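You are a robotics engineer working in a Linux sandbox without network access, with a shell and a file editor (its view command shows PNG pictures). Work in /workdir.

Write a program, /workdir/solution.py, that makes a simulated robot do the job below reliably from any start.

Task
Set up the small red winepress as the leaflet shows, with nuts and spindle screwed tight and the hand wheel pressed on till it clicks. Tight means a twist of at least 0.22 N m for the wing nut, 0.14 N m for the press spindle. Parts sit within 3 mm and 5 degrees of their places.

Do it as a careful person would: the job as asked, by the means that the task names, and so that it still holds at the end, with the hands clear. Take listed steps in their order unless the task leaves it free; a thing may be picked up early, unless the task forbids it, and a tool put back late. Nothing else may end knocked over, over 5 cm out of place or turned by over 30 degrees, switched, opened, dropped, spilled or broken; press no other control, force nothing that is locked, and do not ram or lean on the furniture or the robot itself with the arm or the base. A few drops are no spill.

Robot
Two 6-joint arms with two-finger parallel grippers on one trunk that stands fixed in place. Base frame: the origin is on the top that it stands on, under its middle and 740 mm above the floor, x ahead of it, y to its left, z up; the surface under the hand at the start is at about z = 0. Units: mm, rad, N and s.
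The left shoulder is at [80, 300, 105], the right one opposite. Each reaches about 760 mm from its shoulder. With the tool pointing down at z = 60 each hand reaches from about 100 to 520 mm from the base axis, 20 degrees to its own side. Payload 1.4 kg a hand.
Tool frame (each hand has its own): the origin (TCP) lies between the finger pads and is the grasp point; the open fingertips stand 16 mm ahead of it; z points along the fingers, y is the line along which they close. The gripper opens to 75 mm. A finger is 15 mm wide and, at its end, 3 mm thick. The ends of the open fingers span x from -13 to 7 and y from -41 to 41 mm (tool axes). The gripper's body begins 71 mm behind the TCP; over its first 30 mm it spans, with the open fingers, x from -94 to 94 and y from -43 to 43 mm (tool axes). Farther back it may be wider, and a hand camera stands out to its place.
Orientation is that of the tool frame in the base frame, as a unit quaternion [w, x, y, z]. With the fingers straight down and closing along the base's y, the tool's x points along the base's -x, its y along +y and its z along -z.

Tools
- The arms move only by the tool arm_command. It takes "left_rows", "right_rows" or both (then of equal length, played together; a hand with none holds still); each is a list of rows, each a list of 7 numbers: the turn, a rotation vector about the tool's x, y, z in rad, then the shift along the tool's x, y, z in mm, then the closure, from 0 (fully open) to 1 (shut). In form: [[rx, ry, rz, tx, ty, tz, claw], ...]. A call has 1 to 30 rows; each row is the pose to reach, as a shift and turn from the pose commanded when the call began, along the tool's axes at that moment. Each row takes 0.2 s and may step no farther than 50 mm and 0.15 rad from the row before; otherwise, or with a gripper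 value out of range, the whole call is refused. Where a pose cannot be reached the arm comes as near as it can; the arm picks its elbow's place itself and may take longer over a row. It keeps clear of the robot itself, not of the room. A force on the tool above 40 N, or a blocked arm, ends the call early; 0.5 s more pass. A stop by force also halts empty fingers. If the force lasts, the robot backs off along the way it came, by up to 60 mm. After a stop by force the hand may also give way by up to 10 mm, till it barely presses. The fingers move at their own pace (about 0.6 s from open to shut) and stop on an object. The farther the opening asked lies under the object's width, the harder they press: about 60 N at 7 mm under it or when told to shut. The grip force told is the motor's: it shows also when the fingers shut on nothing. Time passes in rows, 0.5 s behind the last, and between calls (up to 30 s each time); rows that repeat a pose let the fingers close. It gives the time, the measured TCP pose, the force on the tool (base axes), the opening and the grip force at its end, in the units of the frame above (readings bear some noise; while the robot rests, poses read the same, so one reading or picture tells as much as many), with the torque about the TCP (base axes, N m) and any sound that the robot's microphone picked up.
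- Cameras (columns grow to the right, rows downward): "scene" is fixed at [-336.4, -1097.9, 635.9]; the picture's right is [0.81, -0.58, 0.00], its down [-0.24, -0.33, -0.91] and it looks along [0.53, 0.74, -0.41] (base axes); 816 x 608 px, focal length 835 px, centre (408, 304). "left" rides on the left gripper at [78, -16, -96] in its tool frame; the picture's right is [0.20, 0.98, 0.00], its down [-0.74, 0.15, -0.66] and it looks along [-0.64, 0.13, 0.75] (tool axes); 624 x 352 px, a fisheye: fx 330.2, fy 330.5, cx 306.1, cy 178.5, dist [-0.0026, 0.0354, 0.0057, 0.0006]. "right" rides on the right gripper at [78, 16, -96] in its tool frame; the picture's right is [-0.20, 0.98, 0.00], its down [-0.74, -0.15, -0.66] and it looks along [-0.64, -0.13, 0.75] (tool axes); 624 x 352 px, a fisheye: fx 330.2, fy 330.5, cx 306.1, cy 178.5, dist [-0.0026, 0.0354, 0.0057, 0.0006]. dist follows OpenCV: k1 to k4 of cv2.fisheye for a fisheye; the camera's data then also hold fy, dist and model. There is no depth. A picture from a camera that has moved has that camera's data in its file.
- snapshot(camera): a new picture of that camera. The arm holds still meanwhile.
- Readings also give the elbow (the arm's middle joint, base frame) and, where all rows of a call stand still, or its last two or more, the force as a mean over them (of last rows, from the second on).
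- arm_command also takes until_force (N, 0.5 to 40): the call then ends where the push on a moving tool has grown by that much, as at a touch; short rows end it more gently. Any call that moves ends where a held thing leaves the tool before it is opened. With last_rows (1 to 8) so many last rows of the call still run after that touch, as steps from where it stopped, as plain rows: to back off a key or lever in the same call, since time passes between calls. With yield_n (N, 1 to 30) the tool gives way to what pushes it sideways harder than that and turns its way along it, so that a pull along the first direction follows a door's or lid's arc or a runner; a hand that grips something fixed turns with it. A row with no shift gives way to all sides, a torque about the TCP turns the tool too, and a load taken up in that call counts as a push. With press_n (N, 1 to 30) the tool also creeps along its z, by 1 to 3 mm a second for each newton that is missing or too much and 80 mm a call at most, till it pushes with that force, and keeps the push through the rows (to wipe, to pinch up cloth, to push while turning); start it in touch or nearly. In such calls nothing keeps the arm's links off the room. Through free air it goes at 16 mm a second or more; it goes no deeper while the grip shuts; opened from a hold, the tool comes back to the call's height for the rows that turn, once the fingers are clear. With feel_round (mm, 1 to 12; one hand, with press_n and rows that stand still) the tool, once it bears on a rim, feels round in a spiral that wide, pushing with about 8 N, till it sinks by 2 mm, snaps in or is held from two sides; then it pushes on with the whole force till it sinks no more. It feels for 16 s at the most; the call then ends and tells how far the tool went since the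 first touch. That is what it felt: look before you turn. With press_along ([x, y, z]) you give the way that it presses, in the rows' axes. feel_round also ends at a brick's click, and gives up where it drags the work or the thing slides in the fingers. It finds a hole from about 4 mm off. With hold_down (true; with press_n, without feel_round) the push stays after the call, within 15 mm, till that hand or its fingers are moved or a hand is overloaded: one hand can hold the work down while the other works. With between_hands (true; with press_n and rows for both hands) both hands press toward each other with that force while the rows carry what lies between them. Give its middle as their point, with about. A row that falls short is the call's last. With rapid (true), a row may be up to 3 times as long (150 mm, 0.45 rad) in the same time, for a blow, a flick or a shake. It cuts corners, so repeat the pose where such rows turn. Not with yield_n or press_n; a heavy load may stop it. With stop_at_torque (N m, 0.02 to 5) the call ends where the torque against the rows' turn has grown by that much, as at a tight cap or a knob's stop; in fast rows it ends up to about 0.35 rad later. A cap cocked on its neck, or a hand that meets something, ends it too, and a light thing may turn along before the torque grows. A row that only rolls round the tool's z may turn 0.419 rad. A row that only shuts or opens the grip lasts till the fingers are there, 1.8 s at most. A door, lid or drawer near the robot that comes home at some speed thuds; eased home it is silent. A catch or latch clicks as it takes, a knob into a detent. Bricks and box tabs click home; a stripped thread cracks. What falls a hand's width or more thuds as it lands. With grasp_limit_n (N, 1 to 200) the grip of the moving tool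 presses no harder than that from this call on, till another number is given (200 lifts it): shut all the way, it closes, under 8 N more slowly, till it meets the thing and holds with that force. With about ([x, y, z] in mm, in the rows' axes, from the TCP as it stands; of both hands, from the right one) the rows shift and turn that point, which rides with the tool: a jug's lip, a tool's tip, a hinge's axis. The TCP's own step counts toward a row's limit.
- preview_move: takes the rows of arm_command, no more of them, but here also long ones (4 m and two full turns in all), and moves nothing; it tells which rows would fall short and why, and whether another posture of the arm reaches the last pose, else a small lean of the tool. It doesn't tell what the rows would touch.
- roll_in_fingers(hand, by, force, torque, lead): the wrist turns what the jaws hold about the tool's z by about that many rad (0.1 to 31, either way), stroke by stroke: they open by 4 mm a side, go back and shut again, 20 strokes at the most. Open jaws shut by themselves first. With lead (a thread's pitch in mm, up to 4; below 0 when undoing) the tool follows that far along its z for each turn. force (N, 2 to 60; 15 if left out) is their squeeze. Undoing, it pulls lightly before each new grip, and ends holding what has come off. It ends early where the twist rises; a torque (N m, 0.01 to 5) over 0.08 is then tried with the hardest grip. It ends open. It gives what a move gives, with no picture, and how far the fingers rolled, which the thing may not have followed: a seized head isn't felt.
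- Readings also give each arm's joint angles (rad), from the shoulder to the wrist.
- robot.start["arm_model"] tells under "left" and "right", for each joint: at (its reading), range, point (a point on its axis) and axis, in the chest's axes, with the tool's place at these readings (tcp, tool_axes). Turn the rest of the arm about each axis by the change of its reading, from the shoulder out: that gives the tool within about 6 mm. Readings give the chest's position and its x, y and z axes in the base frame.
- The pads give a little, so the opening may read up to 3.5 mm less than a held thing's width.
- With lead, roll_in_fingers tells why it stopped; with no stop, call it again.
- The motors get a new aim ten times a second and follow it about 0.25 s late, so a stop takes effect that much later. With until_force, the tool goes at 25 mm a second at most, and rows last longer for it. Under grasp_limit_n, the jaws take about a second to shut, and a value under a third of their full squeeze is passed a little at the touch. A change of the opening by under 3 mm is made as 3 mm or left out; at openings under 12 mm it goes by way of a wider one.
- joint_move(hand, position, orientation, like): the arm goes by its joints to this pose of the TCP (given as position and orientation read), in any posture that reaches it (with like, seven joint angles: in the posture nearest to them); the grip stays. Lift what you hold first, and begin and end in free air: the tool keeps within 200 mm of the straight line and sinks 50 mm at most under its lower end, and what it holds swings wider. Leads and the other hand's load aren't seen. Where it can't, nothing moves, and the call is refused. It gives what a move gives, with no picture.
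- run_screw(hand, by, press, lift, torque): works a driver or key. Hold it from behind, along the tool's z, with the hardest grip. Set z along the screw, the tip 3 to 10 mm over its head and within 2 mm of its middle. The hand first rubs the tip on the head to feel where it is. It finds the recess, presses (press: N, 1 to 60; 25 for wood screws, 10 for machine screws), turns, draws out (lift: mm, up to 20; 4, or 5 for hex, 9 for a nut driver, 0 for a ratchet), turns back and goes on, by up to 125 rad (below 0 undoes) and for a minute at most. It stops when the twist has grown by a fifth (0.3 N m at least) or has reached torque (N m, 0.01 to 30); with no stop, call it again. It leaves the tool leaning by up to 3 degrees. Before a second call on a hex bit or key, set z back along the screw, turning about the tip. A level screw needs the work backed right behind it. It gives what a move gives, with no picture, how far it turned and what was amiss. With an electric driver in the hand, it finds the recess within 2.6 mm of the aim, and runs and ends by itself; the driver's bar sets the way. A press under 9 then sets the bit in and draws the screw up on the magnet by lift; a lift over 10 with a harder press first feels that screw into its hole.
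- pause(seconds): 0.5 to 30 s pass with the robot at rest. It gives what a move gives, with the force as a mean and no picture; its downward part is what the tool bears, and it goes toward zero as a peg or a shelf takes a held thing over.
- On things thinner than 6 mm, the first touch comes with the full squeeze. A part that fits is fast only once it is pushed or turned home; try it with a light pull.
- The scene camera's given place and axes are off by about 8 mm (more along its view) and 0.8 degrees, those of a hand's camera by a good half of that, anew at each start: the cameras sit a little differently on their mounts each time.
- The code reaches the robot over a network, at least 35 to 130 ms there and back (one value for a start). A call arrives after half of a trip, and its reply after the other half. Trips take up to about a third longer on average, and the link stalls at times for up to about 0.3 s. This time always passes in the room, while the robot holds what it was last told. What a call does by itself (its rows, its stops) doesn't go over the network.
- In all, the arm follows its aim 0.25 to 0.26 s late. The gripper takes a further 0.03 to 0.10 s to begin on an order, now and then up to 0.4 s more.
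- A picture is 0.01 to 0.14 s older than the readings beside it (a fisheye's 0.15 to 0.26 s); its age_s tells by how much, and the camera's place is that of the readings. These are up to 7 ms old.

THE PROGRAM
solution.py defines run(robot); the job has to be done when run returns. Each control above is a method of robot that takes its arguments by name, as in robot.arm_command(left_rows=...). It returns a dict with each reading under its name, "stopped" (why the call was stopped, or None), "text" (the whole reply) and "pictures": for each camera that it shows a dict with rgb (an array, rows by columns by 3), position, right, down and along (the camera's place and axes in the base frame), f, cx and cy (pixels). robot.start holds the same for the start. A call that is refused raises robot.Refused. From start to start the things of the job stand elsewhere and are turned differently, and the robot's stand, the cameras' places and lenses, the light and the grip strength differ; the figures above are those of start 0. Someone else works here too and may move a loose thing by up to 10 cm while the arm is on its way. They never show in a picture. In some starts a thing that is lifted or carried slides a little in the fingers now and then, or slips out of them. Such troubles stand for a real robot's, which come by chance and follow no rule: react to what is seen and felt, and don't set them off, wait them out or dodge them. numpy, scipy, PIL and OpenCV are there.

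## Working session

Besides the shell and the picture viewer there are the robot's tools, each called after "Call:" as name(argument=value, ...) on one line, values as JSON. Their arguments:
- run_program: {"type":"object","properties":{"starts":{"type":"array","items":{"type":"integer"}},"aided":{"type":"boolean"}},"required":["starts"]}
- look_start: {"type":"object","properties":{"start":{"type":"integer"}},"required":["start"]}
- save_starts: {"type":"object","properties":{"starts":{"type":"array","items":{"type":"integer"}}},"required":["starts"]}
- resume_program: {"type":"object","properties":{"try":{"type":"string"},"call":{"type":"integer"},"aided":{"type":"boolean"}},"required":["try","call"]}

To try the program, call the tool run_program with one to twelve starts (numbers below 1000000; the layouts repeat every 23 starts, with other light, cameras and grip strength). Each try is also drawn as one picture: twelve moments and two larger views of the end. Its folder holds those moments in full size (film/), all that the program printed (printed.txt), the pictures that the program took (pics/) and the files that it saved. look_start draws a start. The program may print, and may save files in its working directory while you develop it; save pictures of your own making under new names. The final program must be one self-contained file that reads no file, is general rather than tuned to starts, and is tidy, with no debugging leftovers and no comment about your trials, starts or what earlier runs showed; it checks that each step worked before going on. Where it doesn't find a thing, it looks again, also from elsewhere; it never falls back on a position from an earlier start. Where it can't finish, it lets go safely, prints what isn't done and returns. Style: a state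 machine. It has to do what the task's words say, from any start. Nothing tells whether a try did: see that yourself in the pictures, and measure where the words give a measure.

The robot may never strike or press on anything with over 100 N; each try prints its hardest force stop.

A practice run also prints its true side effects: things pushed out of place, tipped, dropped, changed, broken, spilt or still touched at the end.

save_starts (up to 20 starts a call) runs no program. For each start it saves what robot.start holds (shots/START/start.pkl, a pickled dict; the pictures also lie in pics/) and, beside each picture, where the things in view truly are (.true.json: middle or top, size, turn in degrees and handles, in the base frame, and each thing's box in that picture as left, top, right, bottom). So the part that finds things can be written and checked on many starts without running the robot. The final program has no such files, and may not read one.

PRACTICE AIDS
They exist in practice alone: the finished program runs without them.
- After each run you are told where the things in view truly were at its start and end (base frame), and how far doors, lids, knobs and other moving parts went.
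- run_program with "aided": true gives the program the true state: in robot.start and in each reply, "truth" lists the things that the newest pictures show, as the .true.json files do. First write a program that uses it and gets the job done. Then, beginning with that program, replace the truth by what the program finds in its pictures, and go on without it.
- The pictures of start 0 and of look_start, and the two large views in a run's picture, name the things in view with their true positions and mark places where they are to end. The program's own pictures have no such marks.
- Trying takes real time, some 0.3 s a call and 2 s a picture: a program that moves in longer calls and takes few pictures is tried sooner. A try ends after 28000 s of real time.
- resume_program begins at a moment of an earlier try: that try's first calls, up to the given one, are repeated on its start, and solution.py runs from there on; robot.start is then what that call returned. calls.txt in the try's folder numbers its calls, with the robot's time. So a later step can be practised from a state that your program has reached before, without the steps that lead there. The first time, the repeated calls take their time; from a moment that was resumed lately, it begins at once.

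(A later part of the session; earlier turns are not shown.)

```bash
cd /workdir; cat src/85_hands.py
```

```text
# ---------------------------------------------------------------------------
# What one hand does: taking, fitting, screwing, pressing and letting go
# ---------------------------------------------------------------------------

MOVED_ON_TABLE = np.array([5, 5, 0.2, 0.002, 0.002, 0.1])
LEANING = np.array([0, 0, 0, 0.04, 0.04, 0])
IN_HAND = np.array([0.8, 0.25, 0.8, 0.006, 0.008, 0.01])
SLID_IN_HAND = np.array([1, 1, 4, 0.015, 0.015, 0.02])
LET_GO = np.array([1, 1, 1, 0.015, 0.015, 0.025])
ON_THREAD = np.array([0.2, 0.2, 0.3, 0.003, 0.003, 0.03])
PLAY = np.array([0.3, 0.3, 0.05, 0.001, 0.001, 0.005])
ROW_STEP = np.array([1, 1, 1, 0.02, 0.02, 0.03, 0.4])
SPIRAL = [key(0, np.sqrt(k) * np.array([np.cos(2.4 * k), np.sin(2.4 * k)])) for k in range(10)]
SWING = 0.55
TABLE = types.SimpleNamespace(pose=np.eye(4))


def bearing(pose):
    return heading(pose[:3, 1]) - np.pi / 2


def convincing(thing):
    """The support that a picture has to give a thing; less for one that was found again after a miss."""
    return CONVINCING * 0.8 ** len(thing.missed_at)


class Hand(Pilot):
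    def __init__(self, scene, arm):
        super().__init__(scene, arm)
        self.hold = self.grasped = None
        self.tried = []

    def pinch(self, hold):
        return self.arm.pose @ inv(hold.pose) @ hold.pinch

    def move_to(self, pose, speed=8, free=True):
        self.arm.follow(within_limits(self.arm.straight(pose), 0.015), speed, free)

    def settle_at(self, pose, tolerance, point=ORIGIN, swing=1.0):
        """Works off what the friction has left between a point of the tool and where the pose wants it."""
        for _ in range(4):
            if norm((apply(self.arm.pose, point) - apply(pose, point)) * [1, 1, 0.5]) < tolerance:
                break
            self.arm.settle(within_limits(self.arm.tool.joints_for(pose), 0.015), point, swing)

    def try_posture(self, pose):
        """Travels to a pose. The posture is noted, so that a step that has to be redone is done differently."""
        self.tried.append(self.arm.tool.joints_for(pose))
        self.travel(self.tried[-1])

    def inspect(self, thing, doubt, instead=None, as_wanted=lambda: True):
        """Looks at a thing, also from elsewhere unless it shows as wanted, and tells whether it was seen."""
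        sights, seen = [], False
        while True:
            shown = self.scene.examine(self.arm, thing, doubt, instead=instead) > convincing(thing)
            if shown and as_wanted():
                return True
            sights.append(unit(thing.middle - self.arm.eye.pose[:3, 3]))
            seen, q = seen or shown, self.viewpoint(thing.middle, 190, 50, sights) if len(sights) < 3 else None
            if q is None:
                return seen
            self.travel(q)

    def look_round(self, point):
        """Pictures of the table round a point, from several sides."""
        pictures = []
        self.withdraw()
        self.arm.grip(FULL_OPENING)
        for pitch in (75, 60, 60):
            q = self.viewpoint(point, 290, pitch, [unit(point - picture.eye.pose[:3, 3]) for picture in pictures])
            if q is not None:
                self.travel(q)
                pictures.append(self.arm.still_picture())
        return pictures

    def look_everywhere(self):
        pictures = []
        for q, opening in zip(mirrored(SURVEY, self.arm.side), SURVEY_OPENINGS):
            if self.room(q[None], FULL_OPENING)[0] > WIDE - 6:
                self.arm.grip(opening)
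                self.travel(q)
                pictures.append(self.arm.still_picture())
        self.park()
        return pictures

    def approach(self, thing, twin, hold):
        """Goes down to a thing with open fingers, unless the pictures on the way show that it is gone."""
        arm = self.arm
        grasp = thing.pose @ twin @ hold.pose
        top = apply(thing.pose, thing.shape.ends.reshape(-1, 3))[:, 2].max()
        doubt, least = MOVED_ON_TABLE + LEANING * (thing.parent is not None), 0.77 * convincing(thing)
        arm.grip(hold.opening)
        self.try_posture(shift(z=top + 40 - grasp[2, 3]) @ grasp)
        if self.scene.examine(arm, thing, doubt) < least:
            return False
        self.move_to(shift(z=14) @ thing.pose @ twin @ hold.pose, 10)
        return self.scene.examine(arm, thing, doubt / 3) > least

    def take(self, thing, twin, hold):
        """Pinches a thing and lifts it, out of its seat the way it came; tells whether the pinch was good."""
        arm, part = self.arm, PARTS[thing.kind]
        pose, base = thing.pose @ twin, self.scene.one(part.base)
        lifts = part.entry[::-1, :3] @ base.pose[:3, :3].T if thing.parent is base else [part.lift * UP]
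        self.move_to(pose @ hold.pose, 5)
        self.settle_at(pose @ hold.pose, 1.6, FINGERTIP, 0.75)
        if hold.sink:
            rows = arm.tool.joints_for(descent(*-hold.sink * np.linspace(0, 1.5, 12).clip(0, 1)) @ pose @ hold.pose)
            arm.bear(rows, FINGERTIP, np.linspace(-1, 1.5, 12).clip(0), SWING * np.linspace(1, 0, 12))
        else:
            arm.relax()
        off = six_vector(inv(pose @ hold.pinch) @ self.pinch(hold))
        arm.grip(0, part.force)
        if not hold.fits(arm.opening):
            arm.grip(hold.opening)
            return False
        self.hold, arm.held, thing.missed_at = hold, thing, []
        thing.put(self.pinch(hold) @ inv(hold.pinch @ motion(off * [1, 0, 1, 0, 1, 0])), IN_HAND, arm.tool, self.pinch(hold))
        self.grasped = thing.local.value
        arm.friction.expect_load(part.weight, apply(thing.local.value, thing.shape.middle))
        for lifted in shift(*np.transpose(lifts)) @ arm.pose:
            self.move_to(lifted, 6)
        self.look_at_load()
        return True

    def has_load(self):
        return self.arm.opening > 2.5

    def look_at_load(self):
        if not self.has_load():
            raise Trouble(f"the {self.arm.held.kind} has slipped out of the fingers")
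        pinch = shift(*self.pinch(self.hold)[:3, 3])
        self.scene.examine(self.arm, self.arm.held, SLID_IN_HAND, pinch, self.arm.pose @ self.grasped)

    def tool_pose(self, pose):
        """Where the tool is when its load has this pose."""
        return pose @ inv(self.arm.held.local.value)

    def guide(self, berth, start, keys):
        """Aims the load from one key to the next; the soft arm yields to what it touches."""
        keys = np.r_[[start], keys]
        counts = (np.abs(np.diff(keys, axis=0)) / ROW_STEP).max(1).astype(int) + 1
        rows = [np.linspace(a, b, n + 1)[1:] for a, b, n in zip(keys, keys[1:], counts)]
        rows = np.concatenate(rows + [keys[-1:]] * 6)
        swings = SWING * np.minimum(1, np.arange(len(rows))[::-1] / 6)
        q = self.arm.tool.joints_for(self.tool_pose(berth.pose(rows)))
        self.arm.bear(q, self.arm.held.local.value[:3, 3], rows[:, 6], swings)

    def line_up(self, berth, place):
        thing = self.arm.held
        self.move_to(self.tool_pose(berth.pose(place)), 4)
        berth.base.loosen(PLAY)
        self.look_at_load()
        if not self.hold.fits(self.arm.opening):
            raise Trouble(f"the {thing.kind} has turned in the fingers")
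        self.settle_at(self.tool_pose(berth.pose(place)), 0.8, thing.local.value[:3, 3])

    def try_seat(self, berth, aim):
        """One try to get the load from above its seat to where it is let go."""
        thing = self.arm.held
        part = PARTS[thing.kind]
        last = part.entry[-1] + aim
        self.line_up(berth, last)
        if len(part.catch):
            self.guide(berth, last, part.catch + aim)
            if berth.offset(thing)[1] > part.caught:
                return False
            aim = key(0, berth.place(thing)[:2])
            last = part.catch[-1] + aim
        self.guide(berth, last, part.home + aim)
        aside, above, _ = berth.offset(thing)
        return above < part.deep and (part.stride > 0 or aside < 1.1)

    def insert(self, berth):
        """Carries the load to its seat and tries, aiming a little differently each time, till it is in."""
        arm, part = self.arm, PARTS[self.arm.held.kind]
        self.try_posture(self.tool_pose(berth.pose(part.entry[0])))
        self.look_at_load()
        for place in part.entry[1:-1]:
            self.move_to(self.tool_pose(berth.pose(place)), 6)
        for aim in SPIRAL:
            if self.try_seat(berth, aim * part.stride):
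                return
            arm.relax()
            self.move_to(shift(z=max(2, part.entry[-1, 2] - berth.offset(arm.held)[1])) @ arm.pose, 4, False)
        for place in part.entry[-2::-1]:
            self.move_to(self.tool_pose(berth.pose(place)), 6)
        raise Trouble(f"the {arm.held.kind} doesn't go into its seat")

    def set_down(self, spot):
        arm, thing = self.arm, self.arm.held
        self.try_posture(self.tool_pose(shift(z=18) @ spot))
        self.look_at_load()
        self.move_to(self.tool_pose(shift(z=4) @ spot), 4, False)
        place = shift(*spot[:3, 3])
        self.guide(Berth(TABLE, place, inv(place) @ spot), key(4), [key(-1), key(-1, down=0.5)])
        self.let_go(None)
        thing.put(shift(*(thing.pose - spot)[:2, 3]) @ spot, ON_TABLE)

    def let_go(self, parent):
        arm, thing = self.arm, self.arm.held
        arm.friction.expect_load(0.0)
        arm.relax()
        thing.put(thing.pose, LET_GO, parent)
        arm.held = None
        arm.grip(min(FULL_OPENING, arm.opening + 9))

    def drag(self, thing, hooked, pull):
        """Draws a thing over the table with the shut fingertips."""
        arm, before = self.arm, thing.middle
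        arm.grip(0, 10)
        self.try_posture(shift(z=25) @ hooked)
        self.scene.examine(arm, thing, MOVED_ON_TABLE)
        hooked = shift(*(thing.middle - before)[:2]) @ hooked
        self.move_to(hooked, 5)
        self.settle_at(hooked, 2, FINGER_EDGE)
        self.move_to(shift(*pull + 8 * unit(pull)) @ hooked, 6, False)
        arm.relax()
        self.move_to(shift(*25 * UP - 6 * unit(pull)) @ arm.pose, 6, False)
        thing.put(shift(*pull) @ thing.pose, ON_TABLE)

    def press(self, wheel, thumb):
        """Presses two fingertips on the wheel's web, harder and harder, till it has clicked and sinks no more."""
        arm = self.arm
        arm.grip(THUMB_OPENING)
        self.travel(arm.tool.joints_for(shift(*apply(wheel.pose, (WEB_TOP + 14) * UP)) @ thumb))
        self.scene.examine(arm, wheel, LET_GO)
        pose = shift(*apply(wheel.pose, WEB_TOP * UP)) @ thumb
        self.move_to(shift(z=8) @ pose, 4)
        self.settle_at(shift(z=8) @ pose, 1, FINGER_EDGE)
        self.move_to(shift(z=-2) @ pose, 3, False)
        rows, forces = np.tile(arm.tool.joints_for(shift(z=-2) @ pose), (5, 1)), np.zeros(5)
        for force in CLICK_FORCES:
            forces, height = np.linspace(forces[-1], force, 6)[1:], arm.pose[2, 3]
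            arm.bear(rows, FINGER_EDGE, forces)
            if arm.clicked and force > 25 and height - arm.pose[2, 3] < 2 or norm((arm.pose - pose)[:2, 3]) > 8:
                break
        arm.bear(rows, FINGER_EDGE, np.linspace(forces[-1], 0, 5))
        self.move_to(shift(z=16) @ pose, 6, False)


class Screwing:
    """Turns a part on its thread, stroke by stroke, between the bearings `high` and `low`."""

    def __init__(self, thing, hand, grips, low, high):
        self.thing, self.hand, self.arm, self.thread = thing, hand, hand.arm, THREADS[thing.kind]
        self.grips, self.low, self.high = grips, low, high
        self.grip, self.strokes, self.snug, self.mark = None, 0, False, self.thread.tight

    axis = property(lambda self: shift(*self.thing.pose[:3, 3]))
    bearing = property(lambda self: self.low + (bearing(self.arm.pose) - self.low + 0.6) % (2 * np.pi) - 0.6)

    def take_hold(self):
        """Goes back round the part with open fingers, and pinches it as far back as it allows."""
        arm, hand, thread = self.arm, self.hand, self.thread
        period = 2 * np.pi / len(thread.twins)
        yaw = heading(self.thing.pose[:, 0])
        starts = [self.high - (self.high - yaw - (pinch.azimuth - 90) * DEG) % period for pinch in thread.pinches]
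        grip, start = int(np.argmax(starts)), max(starts)
        arm.grip(thread.opening)
        arm.fix_aim()
        if self.grip is None:
            hand.travel(arm.tool.joints_for(shift(z=20) @ self.axis @ turn(2, start) @ self.grips[grip]))
        else:
            part = np.linspace(0, 1, 12)[1:]
            way = turn(2, self.bearing + part * (start - self.bearing)) @ between(*self.grips[[self.grip, grip]], part)
            arm.follow(arm.tool.joints_for(self.axis @ way), 42)
        if self.grip is None or self.strokes % 3 == 0 or self.snug:
            hand.scene.examine(arm, self.thing, 3 * ON_THREAD)
        pose = self.axis @ turn(2, start) @ self.grips[grip]
        if norm((arm.pose - pose)[:3, 3]) > 5:
            hand.move_to(pose, 5)
        hand.settle_at(pose, 2.2)
        arm.relax()
        arm.grip(0, thread.force)
        self.grip, self.strokes = grip, self.strokes + 1
        if not max(0.5, thread.pinches[grip].width - 6) < arm.opening < thread.pinches[grip].width + 4:
            raise Trouble(f"the fingers closed to {arm.opening:.0f} mm on the {self.thing.kind}")
        self.held_at, self.held = self.bearing, (arm.pose, self.thing.pose)

    def screwed(self, angles):
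        """The motion of the part when it is turned on from where it was pinched."""
        origin = self.held[1][:3, 3]
        return shift(z=-angles * self.thread.lead / (2 * np.pi)) @ about(origin, turn(2, -angles))

    def postures(self, angles):
        return self.arm.tool.joints_for(self.screwed(angles) @ self.held[0])

    def turn_through(self, rows, **options):
        try:
            self.arm.send(self.arm.lead_for(np.r_[rows, rows[-1:]]), **options)
        finally:
            self.thing.put(self.screwed(self.held_at - self.bearing) @ self.held[1], ON_THREAD, self.thing.parent)

    def run_down(self):
        """A whole stroke, unless the part comes snug on the way."""
        rows = paced(self.postures(np.linspace(0, self.held_at - self.low, 30)), 33)
        try:
            self.turn_through(rows, stop_at_torque=self.thread.snug)
        except Trouble:
            if "torque" not in str(self.arm.reply["stopped"]):
                raise
            self.snug = True
        self.snug |= self.arm.twist > self.thread.snug

    def tighten(self):
        """Turns on in small steps, and tells whether the twist has reached its mark.

        The mark has a reserve over the twist that is asked for, part of which is given up if the grip keeps slipping.
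        """
        arm, opening, twists = self.arm, self.arm.opening, [0.0]
        for angle in np.arange(self.held_at - self.bearing, self.held_at - self.low + 0.05, 4 * DEG)[1:]:
            self.turn_through(self.postures(angle - np.array([2, 0]) * DEG))
            twists.append(arm.twist)
            if twists[-1] > self.mark * (1 if twists[-2] > 0.7 * self.mark else 1.5):
                return True
            if abs(arm.opening - opening) > 2:
                break
        if len(twists) > 1:
            self.snug = max(twists) > 0.6 * self.thread.snug
        if max(twists) > 0.7 * self.mark:
            self.mark = max(0.94 * self.mark, 0.8 * self.thread.tight)
        return False

    def let_go(self):
        self.arm.relax()
        self.arm.grip(self.thread.opening)
        self.arm.fix_aim()
        self.hand.withdraw()
```

```bash
cd /workdir; cat src/80_plans.py src/78_parts.py
```

```text
# ---------------------------------------------------------------------------
# Choosing arms, holds and postures
# ---------------------------------------------------------------------------

FINGER_EDGE = np.array([6.5, 0.0, 16.0])
FINGERTIP = np.array([0.0, 0.0, 14.0])
THUMB_OPENING = 31.0
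CLICK_FORCES = np.arange(10.0, 51, 5)


def descent(*heights):
    return shift(z=np.array(heights, float))


class Plan:
    """Which arm takes which thing by which hold, and where to: a seat, or a spot on the table."""

    def __init__(self, cost, hand, thing, twin, hold):
        self.cost, self.hand, self.thing, self.twin, self.hold = cost, hand, thing, twin, hold
        self.spot = None


class Planner:
    def __init__(self, scene, hands):
        self.scene, self.hands = scene, hands
        self.random = np.random.default_rng(0)

    def strain(self, hand, poses, opening, thing=None, lenient=False):
        """How awkward each row of tool poses is; infinite where one is out of reach or the hand is in the table.

        Given the thing that is handled, the room round the whole arm counts too.
        """
        balls = hand_balls(hand.arm.side, opening)
        lowest = (poses[..., 2, :3] @ balls[:, :3].T + poses[..., 2, 3:] - balls[:, 3]).min((-1, -2))
        q = hand.arm.tool.joints_for(poses)
        slack = joint_room(q).min(-1) + 0.03 * lenient
        reached = (slack > 0.03) & (lowest > -2 * lenient)
        cost = np.where(reached, 0.1 / slack.clip(0.03), np.inf)
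        for tried in hand.tried:
            cost += 2 * np.exp(-(norm(q - tried).min(-1) / 0.3) ** 2)
        if thing and reached.any():
            room = hand.room(q[reached].reshape(-1, 6), opening, [thing], True) + 2 * lenient
            room = room.reshape(reached.sum(), -1).min(1)
            cost[reached] += np.where(room > 0.5, 6 / (room.clip(0) + 1), np.inf)
        return cost

    def holds(self, hand, thing, to_seat):
        """The holds in which the hand touches the part with its pads alone."""
        holds = [hold for hold in PARTS[thing.kind].holds if hold.fit_to_seat or not to_seat]
        for hold in holds:
            balls = hand_balls(hand.arm.side, hold.opening)
            if (thing.shape.distance(apply(hold.pose, balls[:, :3])) - balls[:, 3]).min() > 2:
                yield hold

    def seatings(self, hand, thing, grasp, width, seat, lenient=False):
        """The strain of putting a part into a seat, for each of the turns in which it fits."""
        part = PARTS[thing.kind]
        poses = Berth(self.scene.one(part.base), seat, part.turns[:, None]).pose(part.course) @ grasp
        return self.strain(hand, poses, width + 8, thing, lenient)

    def berth_for_load(self, hand, seat):
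        """The best way into the seat for what the hand holds; None if there is none."""
        thing = hand.arm.held
        part = PARTS[thing.kind]
        costs = self.seatings(hand, thing, inv(thing.local.value), hand.hold.width, seat, lenient=True)
        if np.isfinite(costs.min()):
            return Berth(self.scene.one(part.base), seat, part.turns[costs.argmin()])

    def pickings(self, hand, thing, poses, hold, roughly=False):
        """The strain of taking a part that lies at some poses, for each of its twins; `roughly` skips the room round it."""
        part = PARTS[thing.kind]
        grasps = poses[..., None, :, :] @ part.twins @ hold.pose
        pitch = np.arccos(-grasps[..., 2, 2].clip(-1, 1))
        usable = (np.abs(grasps[..., 2, 1]) < 0.4) & (pitch < (26 if hold.sink else 71) * DEG)
        cost = np.full(usable.shape, np.inf)
        if usable.any():
            course = descent(0, part.lift) @ grasps[usable][:, None]
            cost[usable] = self.strain(hand, course, hold.opening, None if roughly else thing)
        return cost + 0.75 * pitch ** 2 + hold.cost

    def endings(self, thing, seat):
        """The arms and holds with which a part can be put into the seat, with their strain."""
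        endings = [(hand, hold, self.seatings(hand, thing, hold.pose, hold.width, seat).min() + 0.75 * hold.pitch ** 2)
                   for hand in self.hands for hold in self.holds(hand, thing, True)]
        return [ending for ending in endings if np.isfinite(ending[2])]

    def hardest(self, thing, seats):
        """The index of the seat that is hardest to get at; it is filled while there is most room."""
        def ease(seat):
            return sum(np.exp(-strain - 2 * hold.pitch ** 2) for _, hold, strain in self.endings(thing, seat)
                       if hold.width == PARTS[thing.kind].holds[0].width)
        return int(np.argmin([ease(seat) for seat in seats])) if len(seats) > 2 else 0

    def best_pick(self, thing, pose, endings):
        plans = [Plan(np.inf, None, thing, None, None)]
        for hand, hold, strain in endings:
            costs = self.pickings(hand, thing, pose, hold)
            plans.append(Plan(strain + costs.min(), hand, thing, PARTS[thing.kind].twins[costs.argmin()], hold))
        return min(plans, key=lambda plan: plan.cost)

    def clearance(self, thing, poses, enough):
        """The free space round a thing in each of some poses on the table."""
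        skin = apply(poses, thing.shape.skin[::5])
        room = np.minimum(self.scene.distance(skin, enough, [thing]), STAND.distance(skin))
        return np.minimum(room, self.scene.bench.inset(skin) + 15).min(-1)

    def free_spots(self, thing):
        """For each way to lay a thing down: free poses on the table and how cramped they are."""
        for rest, _ in STEADY_RESTS[thing.kind]:
            middle = apply(rest, thing.shape.middle) * [1, 1, 0]
            x, y, yaw = self.random.uniform((130, -600, -np.pi), (560, 700, np.pi), (5000, 3)).T
            poses = shift(x, y) @ turn(2, yaw) @ shift(*-middle) @ rest
            bare = self.scene.bench.bare(apply(poses, thing.shape.skin[::5])).min(-1)
            room = self.clearance(thing, poses, 50)
            free = room > 20
            yield poses[free], (50 - room[free]) / 20 + 2 * (bare[free] < 8)

    def spot_for_load(self, hand):
        """Where the hand can lay down what it holds."""
        thing = hand.arm.held
        for spots, cramped in self.free_spots(thing):
            spots = (spots[:, None] @ PARTS[thing.kind].twins[:2]).reshape(-1, 4, 4)
            poses = hand.tool_pose(descent(0, 20) @ spots[:, None])
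            costs = np.repeat(cramped, 2) + self.strain(hand, poses, hand.hold.opening, lenient=True) + 10 * np.abs(poses[:, 0, 2, 1])
            costs += norm((poses[:, 0] - hand.arm.pose)[:, :2, 3]) / 300
            best = np.argsort(costs)[:80]
            costs = costs[best] + self.strain(hand, poses[best], hand.hold.opening, thing, lenient=True)
            if np.isfinite(costs.min(initial=np.inf)):
                return spots[best[costs.argmin()]]
        raise Trouble(f"there is no place to lay the {thing.kind} down")

    def first_legs(self, thing):
        """Some easy and some less easy ways to take a thing, wherever it is to go."""
        plans = [Plan(cost, hand, thing, twin, hold) for hand in self.hands for hold in self.holds(hand, thing, False)
                 for cost, twin in zip(self.pickings(hand, thing, thing.pose, hold), PARTS[thing.kind].twins)
                 if np.isfinite(cost)]
        plans.sort(key=lambda plan: plan.cost)
        return [plans[k] for k in np.unique(np.geomspace(1, len(plans), 20).astype(int) - 1)] if plans else []

    def detour(self, thing, endings):
        """The best way to lay a thing down elsewhere, from where it can go to its seat, and the cost of both legs."""
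        legs, best, least = self.first_legs(thing), None, np.inf
        for spots, cramped in self.free_spots(thing) if legs and endings else ():
            useful = sorted(endings, key=lambda ending: ending[2] + self.pickings(
                ending[0], thing, spots[:60], ending[1], roughly=True).min(initial=np.inf))[:14]
            courses = np.array([descent(0, 20) @ spots[:, None] @ leg.twin @ leg.hold.pose for leg in legs])
            there = np.array([leg.cost + self.strain(leg.hand, course, leg.hold.opening) for leg, course in zip(legs, courses)])
            there += 0.75 * np.arccos(-courses[:, :, 0, 2, 2].clip(-1, 1)) ** 2
            hopeful = np.argsort(there.min(0) + cramped)[:1200]
            onward = np.min([strain + self.pickings(hand, thing, spots[hopeful], hold, True).min(1)
                             for hand, hold, strain in useful], 0)
            for k in hopeful[np.argsort((there.min(0) + cramped)[hopeful] + onward)[:30]]:
                onward = cramped[k] + self.best_pick(thing, spots[k], useful).cost
                for leg, course, cost in zip(legs, courses[:, k], there[:, k] + onward):
                    if cost < least:
                        cost += self.strain(leg.hand, course[None], leg.hold.opening, thing)[0]
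                        if cost < least:
                            best, least, leg.spot = leg, cost, spots[k] @ leg.twin
            if best:
                break
        return best, least

    def plan(self, things, seat):
        """The next carry that takes one of the things to the seat or nearer to it; None if there is none."""
        endings = self.endings(things[0], seat)
        plan = min((self.best_pick(thing, thing.pose, endings) for thing in things), key=lambda plan: plan.cost)
        if plan.cost > 7:
            for thing in things:
                detour, cost = self.detour(thing, endings)
                if cost + 2 < plan.cost:
                    return detour
        return plan if np.isfinite(plan.cost) else None

    def hook(self, hand, thing, way):
        """The shut fingertips' poses just behind the nearest wall of a thing that is to go along `way`."""
        azimuth, pitch, roll = lattice(span(20, 20), np.arange(5, 66, 10), span(105, 15)).T * DEG
        turned = turn(2, heading(-way) + azimuth) @ turn(1, np.pi - pitch) @ turn(2, roll) @ shift(z=-16)
        balls = hand_balls(hand.arm.side, 0)[:2 * len(FINGER_BALLS)]
        fingers = apply(turned, balls[:, :3])
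        lifts = shift(z=2.5 - (fingers[..., 2] - balls[:, 3]).min(1))
        places = shift(*(thing.middle * [1, 1, 0] - span(thing.shape.radius + 30, 4)[:, None] * way).T)
        poses = places @ (lifts @ turned)[:, None]
        gaps = (thing.shape.distance(apply(inv(thing.pose) @ poses, balls[:, :3])) - balls[:, 3]).min(-1)
        behind = np.logical_or.accumulate(gaps < -1, 1) & (gaps > 4)
        return poses[np.arange(len(poses)), behind.argmax(1)][behind.any(1)], pitch[behind.any(1)]

    def drag(self, thing):
        """The hand, the hooking pose and the shift that draw a thing to where it is easier to take."""
        best, least = None, np.inf
        for hand, angle in itertools.product(self.hands, span(180, 20)[1:] * DEG):
            way = apply(turn(2, angle), unit((hand.arm.base - thing.middle) * [1, 1, 0]))
            shifts = np.arange(0, 131, 10)[:, None] * way
            room = self.clearance(thing, shift(*shifts.T) @ thing.pose, 30)
            reach = norm((thing.middle + shifts - hand.arm.base)[:, :2])
            free = np.minimum.accumulate(room) > min(2, room[0] - 1)
            gain = np.where(free, room / 12 - np.abs(reach - 400) / 40, -np.inf)
            if gain[3:].max() > gain[0]:
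                pull = shifts[3 + gain[3:].argmax()]
                poses, pitch = self.hook(hand, thing, way)
                course = np.array([shift(z=25), np.eye(4), shift(*pull / 2), shift(*pull)]) @ poses[:, None]
                costs = self.strain(hand, course, 0, thing) + 3 * pitch ** 2 - gain[3:].max()
                if costs.min(initial=np.inf) < least:
                    best, least = (hand, poses[costs.argmin()], pull), costs.min()
        return best

    def window(self, thing):
        """The hand, its grips and the range of bearings that give the longest strokes on a screwed part."""
        thread, axis = THREADS[thing.kind], shift(*thing.pose[:3, 3])
        best, most = None, 0
        for hand, pitch in itertools.product(self.hands, np.arange(20, 66, 5) * DEG):
            bearings = heading(thing.middle - hand.arm.base) + span(175, 5) * DEG
            grips = np.array([turn(2, (90 - pinch.azimuth) * DEG) @ Hold(pinch, pitch).pose for pinch in thread.pinches])
            poses = axis @ turn(2, bearings)[:, None] @ grips
            gearing = np.abs(np.gradient(hand.arm.tool.joints_for(poses), bearings, axis=0)).max((1, 2))
            free = (self.strain(hand, poses, thread.opening, thing) < 2.5) & (gearing < 2.2)
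            for run in np.split(np.arange(len(free)), np.flatnonzero(np.diff(free)) + 1):
                score = min(len(run), 27) - 4 * pitch
                if free[run[0]] and score > most:
                    best, most = (hand, grips, bearings[run[0]], bearings[run[-1]]), score
        if not best:
            raise Trouble(f"no hand can turn the {thing.kind}")
        return best

    def thumb(self, wheel):
        """The hand and the pose, relative to the wheel's web, in which two fingertips can press hardest."""
        azimuth, pitch = lattice(span(180, 10)[1:], np.arange(15, 61, 5)).T * DEG
        turned = turn(2, azimuth) @ turn(1, np.pi - pitch) @ shift(*-FINGER_EDGE)
        web, options = apply(wheel.pose, WEB_TOP * UP), []
        for hand in self.hands:
            poses = shift(*web) @ descent(14, -4) @ turned[:, None]
            q = hand.arm.tool.joints_for(shift(*web) @ turned)
            bend = give(hand.arm.tool.frames(q), FINGER_EDGE)
            force = (CLICK_FORCES * (joint_room(q[:, None] + CLICK_FORCES[:, None] * bend[:, None]) > 0.01)).max(1)
            costs = self.strain(hand, poses, THUMB_OPENING, wheel) - force / 4 + 100 * norm(bend)
            options.append((costs.min(), hand, turned[costs.argmin()]))
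        cost, hand, pose = min(options, key=lambda option: option[0])
        if not np.isfinite(cost):
            raise Trouble("no hand can press on the wheel")
        return hand, pose
# ---------------------------------------------------------------------------
# How each part is held, where it goes and how it gets there
# ---------------------------------------------------------------------------

def spins(count):
    return turn(2, np.arange(count) * 2 * np.pi / count)


def key(z, xy=(0, 0), twist=0, down=0):
    """A pose relative to a seat (mm, degrees), with the force that the hand presses down with there (N)."""
    return np.array([*xy, z, 0, 0, twist * DEG, down], float)


def feel(rim, depth, twist=0, down=1.5):
    """Comes down on a rim without a push, and then presses on into it, turning to and fro."""
    return [key(rim - 1), key(rim - 2, twist=twist, down=down), key(rim - depth, twist=-twist, down=down)]


class Pinch(typing.NamedTuple):
    """The fingers close on a point of a part along `azimuth`, turned by `tilt` about the part's x axis.

    The point lies `depth` ahead of the TCP. For a pinch that only just holds, the fingertips `sink` on to the table.
    The part's `width` there may be off by `leeway`; the fingers come to it `margin` wider. A pinch that is second
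    best has a `cost`.
    """
    point: tuple
    azimuth: float
    width: float
    depth: float
    tilt: float = 0
    sink: float = 0
    leeway: float = 3
    margin: float = 15
    cost: float = 0


class Hold:
    """A pinch, with the tool pitched about the line along which the fingers close."""

    def __init__(self, pinch, pitch, fit_to_seat=False):
        self.pinch = (shift(*pinch.point) @ turn(0, pinch.tilt * DEG) @ turn(2, (pinch.azimuth - 90) * DEG)
                      @ turn(1, np.pi - pitch))
        self.pose, self.pitch, self.fit_to_seat = self.pinch @ shift(z=-pinch.depth), pitch, fit_to_seat
        self.width, self.sink, self.leeway = pinch.width, pinch.sink, pinch.leeway
        self.opening = min(FULL_OPENING, pinch.width + pinch.margin - pinch.sink)
        self.cost = norm(np.array(pinch.point[:2])) / 70 + pinch.cost

    def fits(self, opening):
        return self.width - 3 - self.leeway < opening < self.width + self.leeway


class Part:
    """One step of the leaflet.

    `seats` lie in the frame of `base`. The part looks the same after each of the `twins` and fits its
    seat after each of the `turns`. `entry` leads through free air to just above the seat or its rim.
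    `catch` finds the way past that rim, to below the height `caught`, with aims `stride` apart. `home`
    leads on to below the height `deep`, where the part is let go. The tool pitches by up to `pitch`
    degrees at the seat; the `spare` pinches serve only to move the part on the table. Once in, the part
    can shift by about `play` mm and lean by about `lean` rad; it has to be seen within `near` mm of its seat.
    """

    def __init__(self, base, seats, twins, pinches, weight, entry, home, catch=(), caught=2.2, deep=2.2, stride=0.0,
                 turns=None, spare=(), pitch=70, force=200, lift=16, play=0.4, lean=0.003, near=4.0):
        self.base, self.seats, self.weight, self.force, self.lift = base, seats, weight, force, lift
        self.play, self.near = np.array([play, play, 0.4, lean, lean, 0.03]), near
        self.caught, self.deep, self.stride = caught, deep, stride
        self.twins, self.turns = twins, twins if turns is None else turns
        self.entry, self.catch, self.home = (np.reshape(keys, (-1, 7)) for keys in (entry, catch, home))
        self.course = np.r_[self.entry, self.catch[-1:], self.home[-1:]]
        self.course[:, 2] = self.course[:, 2].clip(0)
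        self.holds = [Hold(pinch, angle * DEG, pinch in pinches and abs(angle) <= pitch)
                      for pinch in (*pinches, *spare) for angle in span(130, 5)]


class Thread:
    """How a screwed part is turned: the pinches to take it by, and the twist at which it is surely tight."""

    def __init__(self, lead, twins, pinches, opening, force, snug, tight):
        self.lead, self.twins, self.pinches, self.opening, self.force = lead, twins, pinches, opening, force
        self.snug, self.tight = snug, tight


class Berth:
    """A seat, with the turn in which a part goes into it."""

    def __init__(self, base, seat, turned):
        self.base, self.seat, self.turned = base, seat, turned

    frame = property(lambda self: self.base.pose @ self.seat)

    def pose(self, keys):
        return self.frame @ motion(keys[..., :6]) @ self.turned

    def place(self, thing):
        """A thing's pose as a key."""
        return np.r_[six_vector(inv(self.frame) @ thing.pose @ inv(self.turned)), 0]

    def offset(self, thing):
        """How far a thing is beside its seat and above it (mm), and how far it leans (rad)."""
        T = inv(self.frame) @ thing.pose
        return norm(T[:2, 3]), T[2, 3], angle_between(T[:3, 2], UP)

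    def on_axis(self, thing):
        """The pose of a thing that stands straight over its seat, at the height and turn that it has."""
        T = inv(self.frame) @ thing.pose
        return self.frame @ shift(z=T[2, 3]) @ turn(2, heading(T[:, 0]))


ROUND = spins(24)
STUD_RIM = STUD_TOP - SHOULDER_Z
PLUNGER_SEAT = PLATE_TOP + PARCEL_HEIGHT + 1
SPINDLE_SEAT = PLUNGER_SEAT + PLUNGER_HEIGHT - SHOULDER_Z
SPINDLE_RIM = YOKE_HEIGHT - SPINDLE_SEAT
PARTS = {
    "beaker": Part("press", [shift(*BEAKER_SPOT, SPOT_TOP)], ROUND, [Pinch((0, 0, 28), 0, 53, 10)], weight=0.9, force=20,
                   entry=[key(12, (-11, -11)), key(2, (-11, -11)), key(2)], home=[key(0)], near=1.9),
    "ring": Part("press", [shift(z=TRAY_FLOOR)], spins(8), [Pinch((47.3, 0, 15), azimuth, 18.6, 10) for azimuth in (0, 180)],
                 weight=3.7, entry=[key(16), key(7)], home=[*feel(4, 3, 2), key(-1, down=1.5)], stride=0.8),
    "parcel": Part("press", [shift(z=PLATE_TOP)], ROUND, [Pinch((0, 0, 23), 0, 58, 10)], weight=0.7, force=4,
                   entry=[key(26), key(4)], home=[key(0)], near=1.9),
    "stave": Part("ring", spins(8) @ shift(x=SLOT_RADIUS), spins(2),
                  [Pinch((0, 0, 78), 0, 12, 8), Pinch((0, 0, 78), 90, 26, 11), Pinch((0, 0, 78), 90, 26, 14.5, cost=2)],
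                  weight=0.17, lift=28, entry=[key(33), key(25.5)], catch=feel(RING_HEIGHT, 6, down=2), caught=19, stride=1.6,
                  home=[key(3, down=1.5)], deep=15, lean=0.015),
    "hoop": Part("ring", [shift(z=STAVE_LENGTH - HOOP_SKIRT)], spins(8),
                 [Pinch((50.4, 0, 14.5), azimuth, 15, 11) for azimuth in (0, 180)], weight=2.2, entry=[key(24), key(16.5)],
                 catch=feel(HOOP_SKIRT, 4, 2, 1), caught=11.5, stride=0.8, home=[key(6)], deep=9.5, play=1.2, near=2.7),
    "plunger": Part("press", [shift(z=PLUNGER_SEAT)], ROUND, [Pinch((0, 0, 57), 0, 27.8, 10)], weight=1.0,
                    entry=[key(63), key(30), key(5)], home=[key(0.5)], deep=3, near=1.9),
    "yoke": Part("press", [shift(z=SHOULDER_Z) @ turn(2, np.pi / 2)], spins(2),
                 [Pinch((x, 0, 9), 90, 27.8, 11) for x in (0, -35, 35, -70, 70)], weight=3.9, entry=[key(34), key(29.5)],
                 catch=feel(STUD_RIM, 6, 1), caught=22.5, stride=0.8, home=[key(0, down=2)], deep=10),
    "nut": Part("press", shift(y=np.array([-POST_Y, POST_Y]), z=SHOULDER_Z + YOKE_HEIGHT), spins(2),
                [Pinch((0, 0, 15), 0, 37.6, 12, margin=24), Pinch((0, 0, 15), 0, 37.6, 17.5, sink=4, cost=4)],
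                spare=[Pinch((0, 0, 10.9), azimuth, 18, 12, tilt=90, leeway=7, margin=20) for azimuth in (90, -90)],
                weight=0.2, turns=ROUND, pitch=115, entry=[key(21), key(15)], catch=feel(STUD_RIM - YOKE_HEIGHT, 4, 4),
                caught=10.4, stride=0.8, home=[key(7, twist=-15, down=1.5)], deep=10.4),
    "spindle": Part("yoke", [shift(z=SPINDLE_SEAT)], spins(2), [Pinch((0, 0, 56.5), 0, 29, 10)], turns=ROUND, pitch=115,
                    spare=[Pinch((0, 0, 8), 0, 13.5, 13), Pinch((0, 0, 28), 0, 13.5, 12)], weight=1.3,
                    entry=[key(SPINDLE_RIM + 9), key(SPINDLE_RIM + 3.5)], catch=feel(SPINDLE_RIM, 5, 4),
                    caught=SPINDLE_RIM - 1.4, stride=0.8, home=[key(SPINDLE_RIM - 6, twist=-15, down=1.5)],
                    deep=SPINDLE_RIM - 1.4),
    "wheel": Part("spindle", [shift(z=HEX_TOP)], ROUND, [Pinch((0, 0, 8), 0, 58, 12)], weight=0.7, entry=[key(22), key(16.5)],
                  catch=feel(PEG_TOP - HEX_TOP - 1, 5, 4), caught=11, stride=0.8, home=[key(2, down=3)], deep=11),
}
THREADS = {
    "nut": Thread(1.25, spins(2), [Pinch((0, 0, 16), 0, 37.6, 11), Pinch((-13, 0, 17), 90, 3.4, 12)],
                  opening=56, force=200, snug=0.22, tight=0.36),
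    "spindle": Thread(2.5, spins(72), [Pinch((0, 0, 56.5), 90, 28, 10)], opening=46, force=38, snug=0.18, tight=0.32),
}
```

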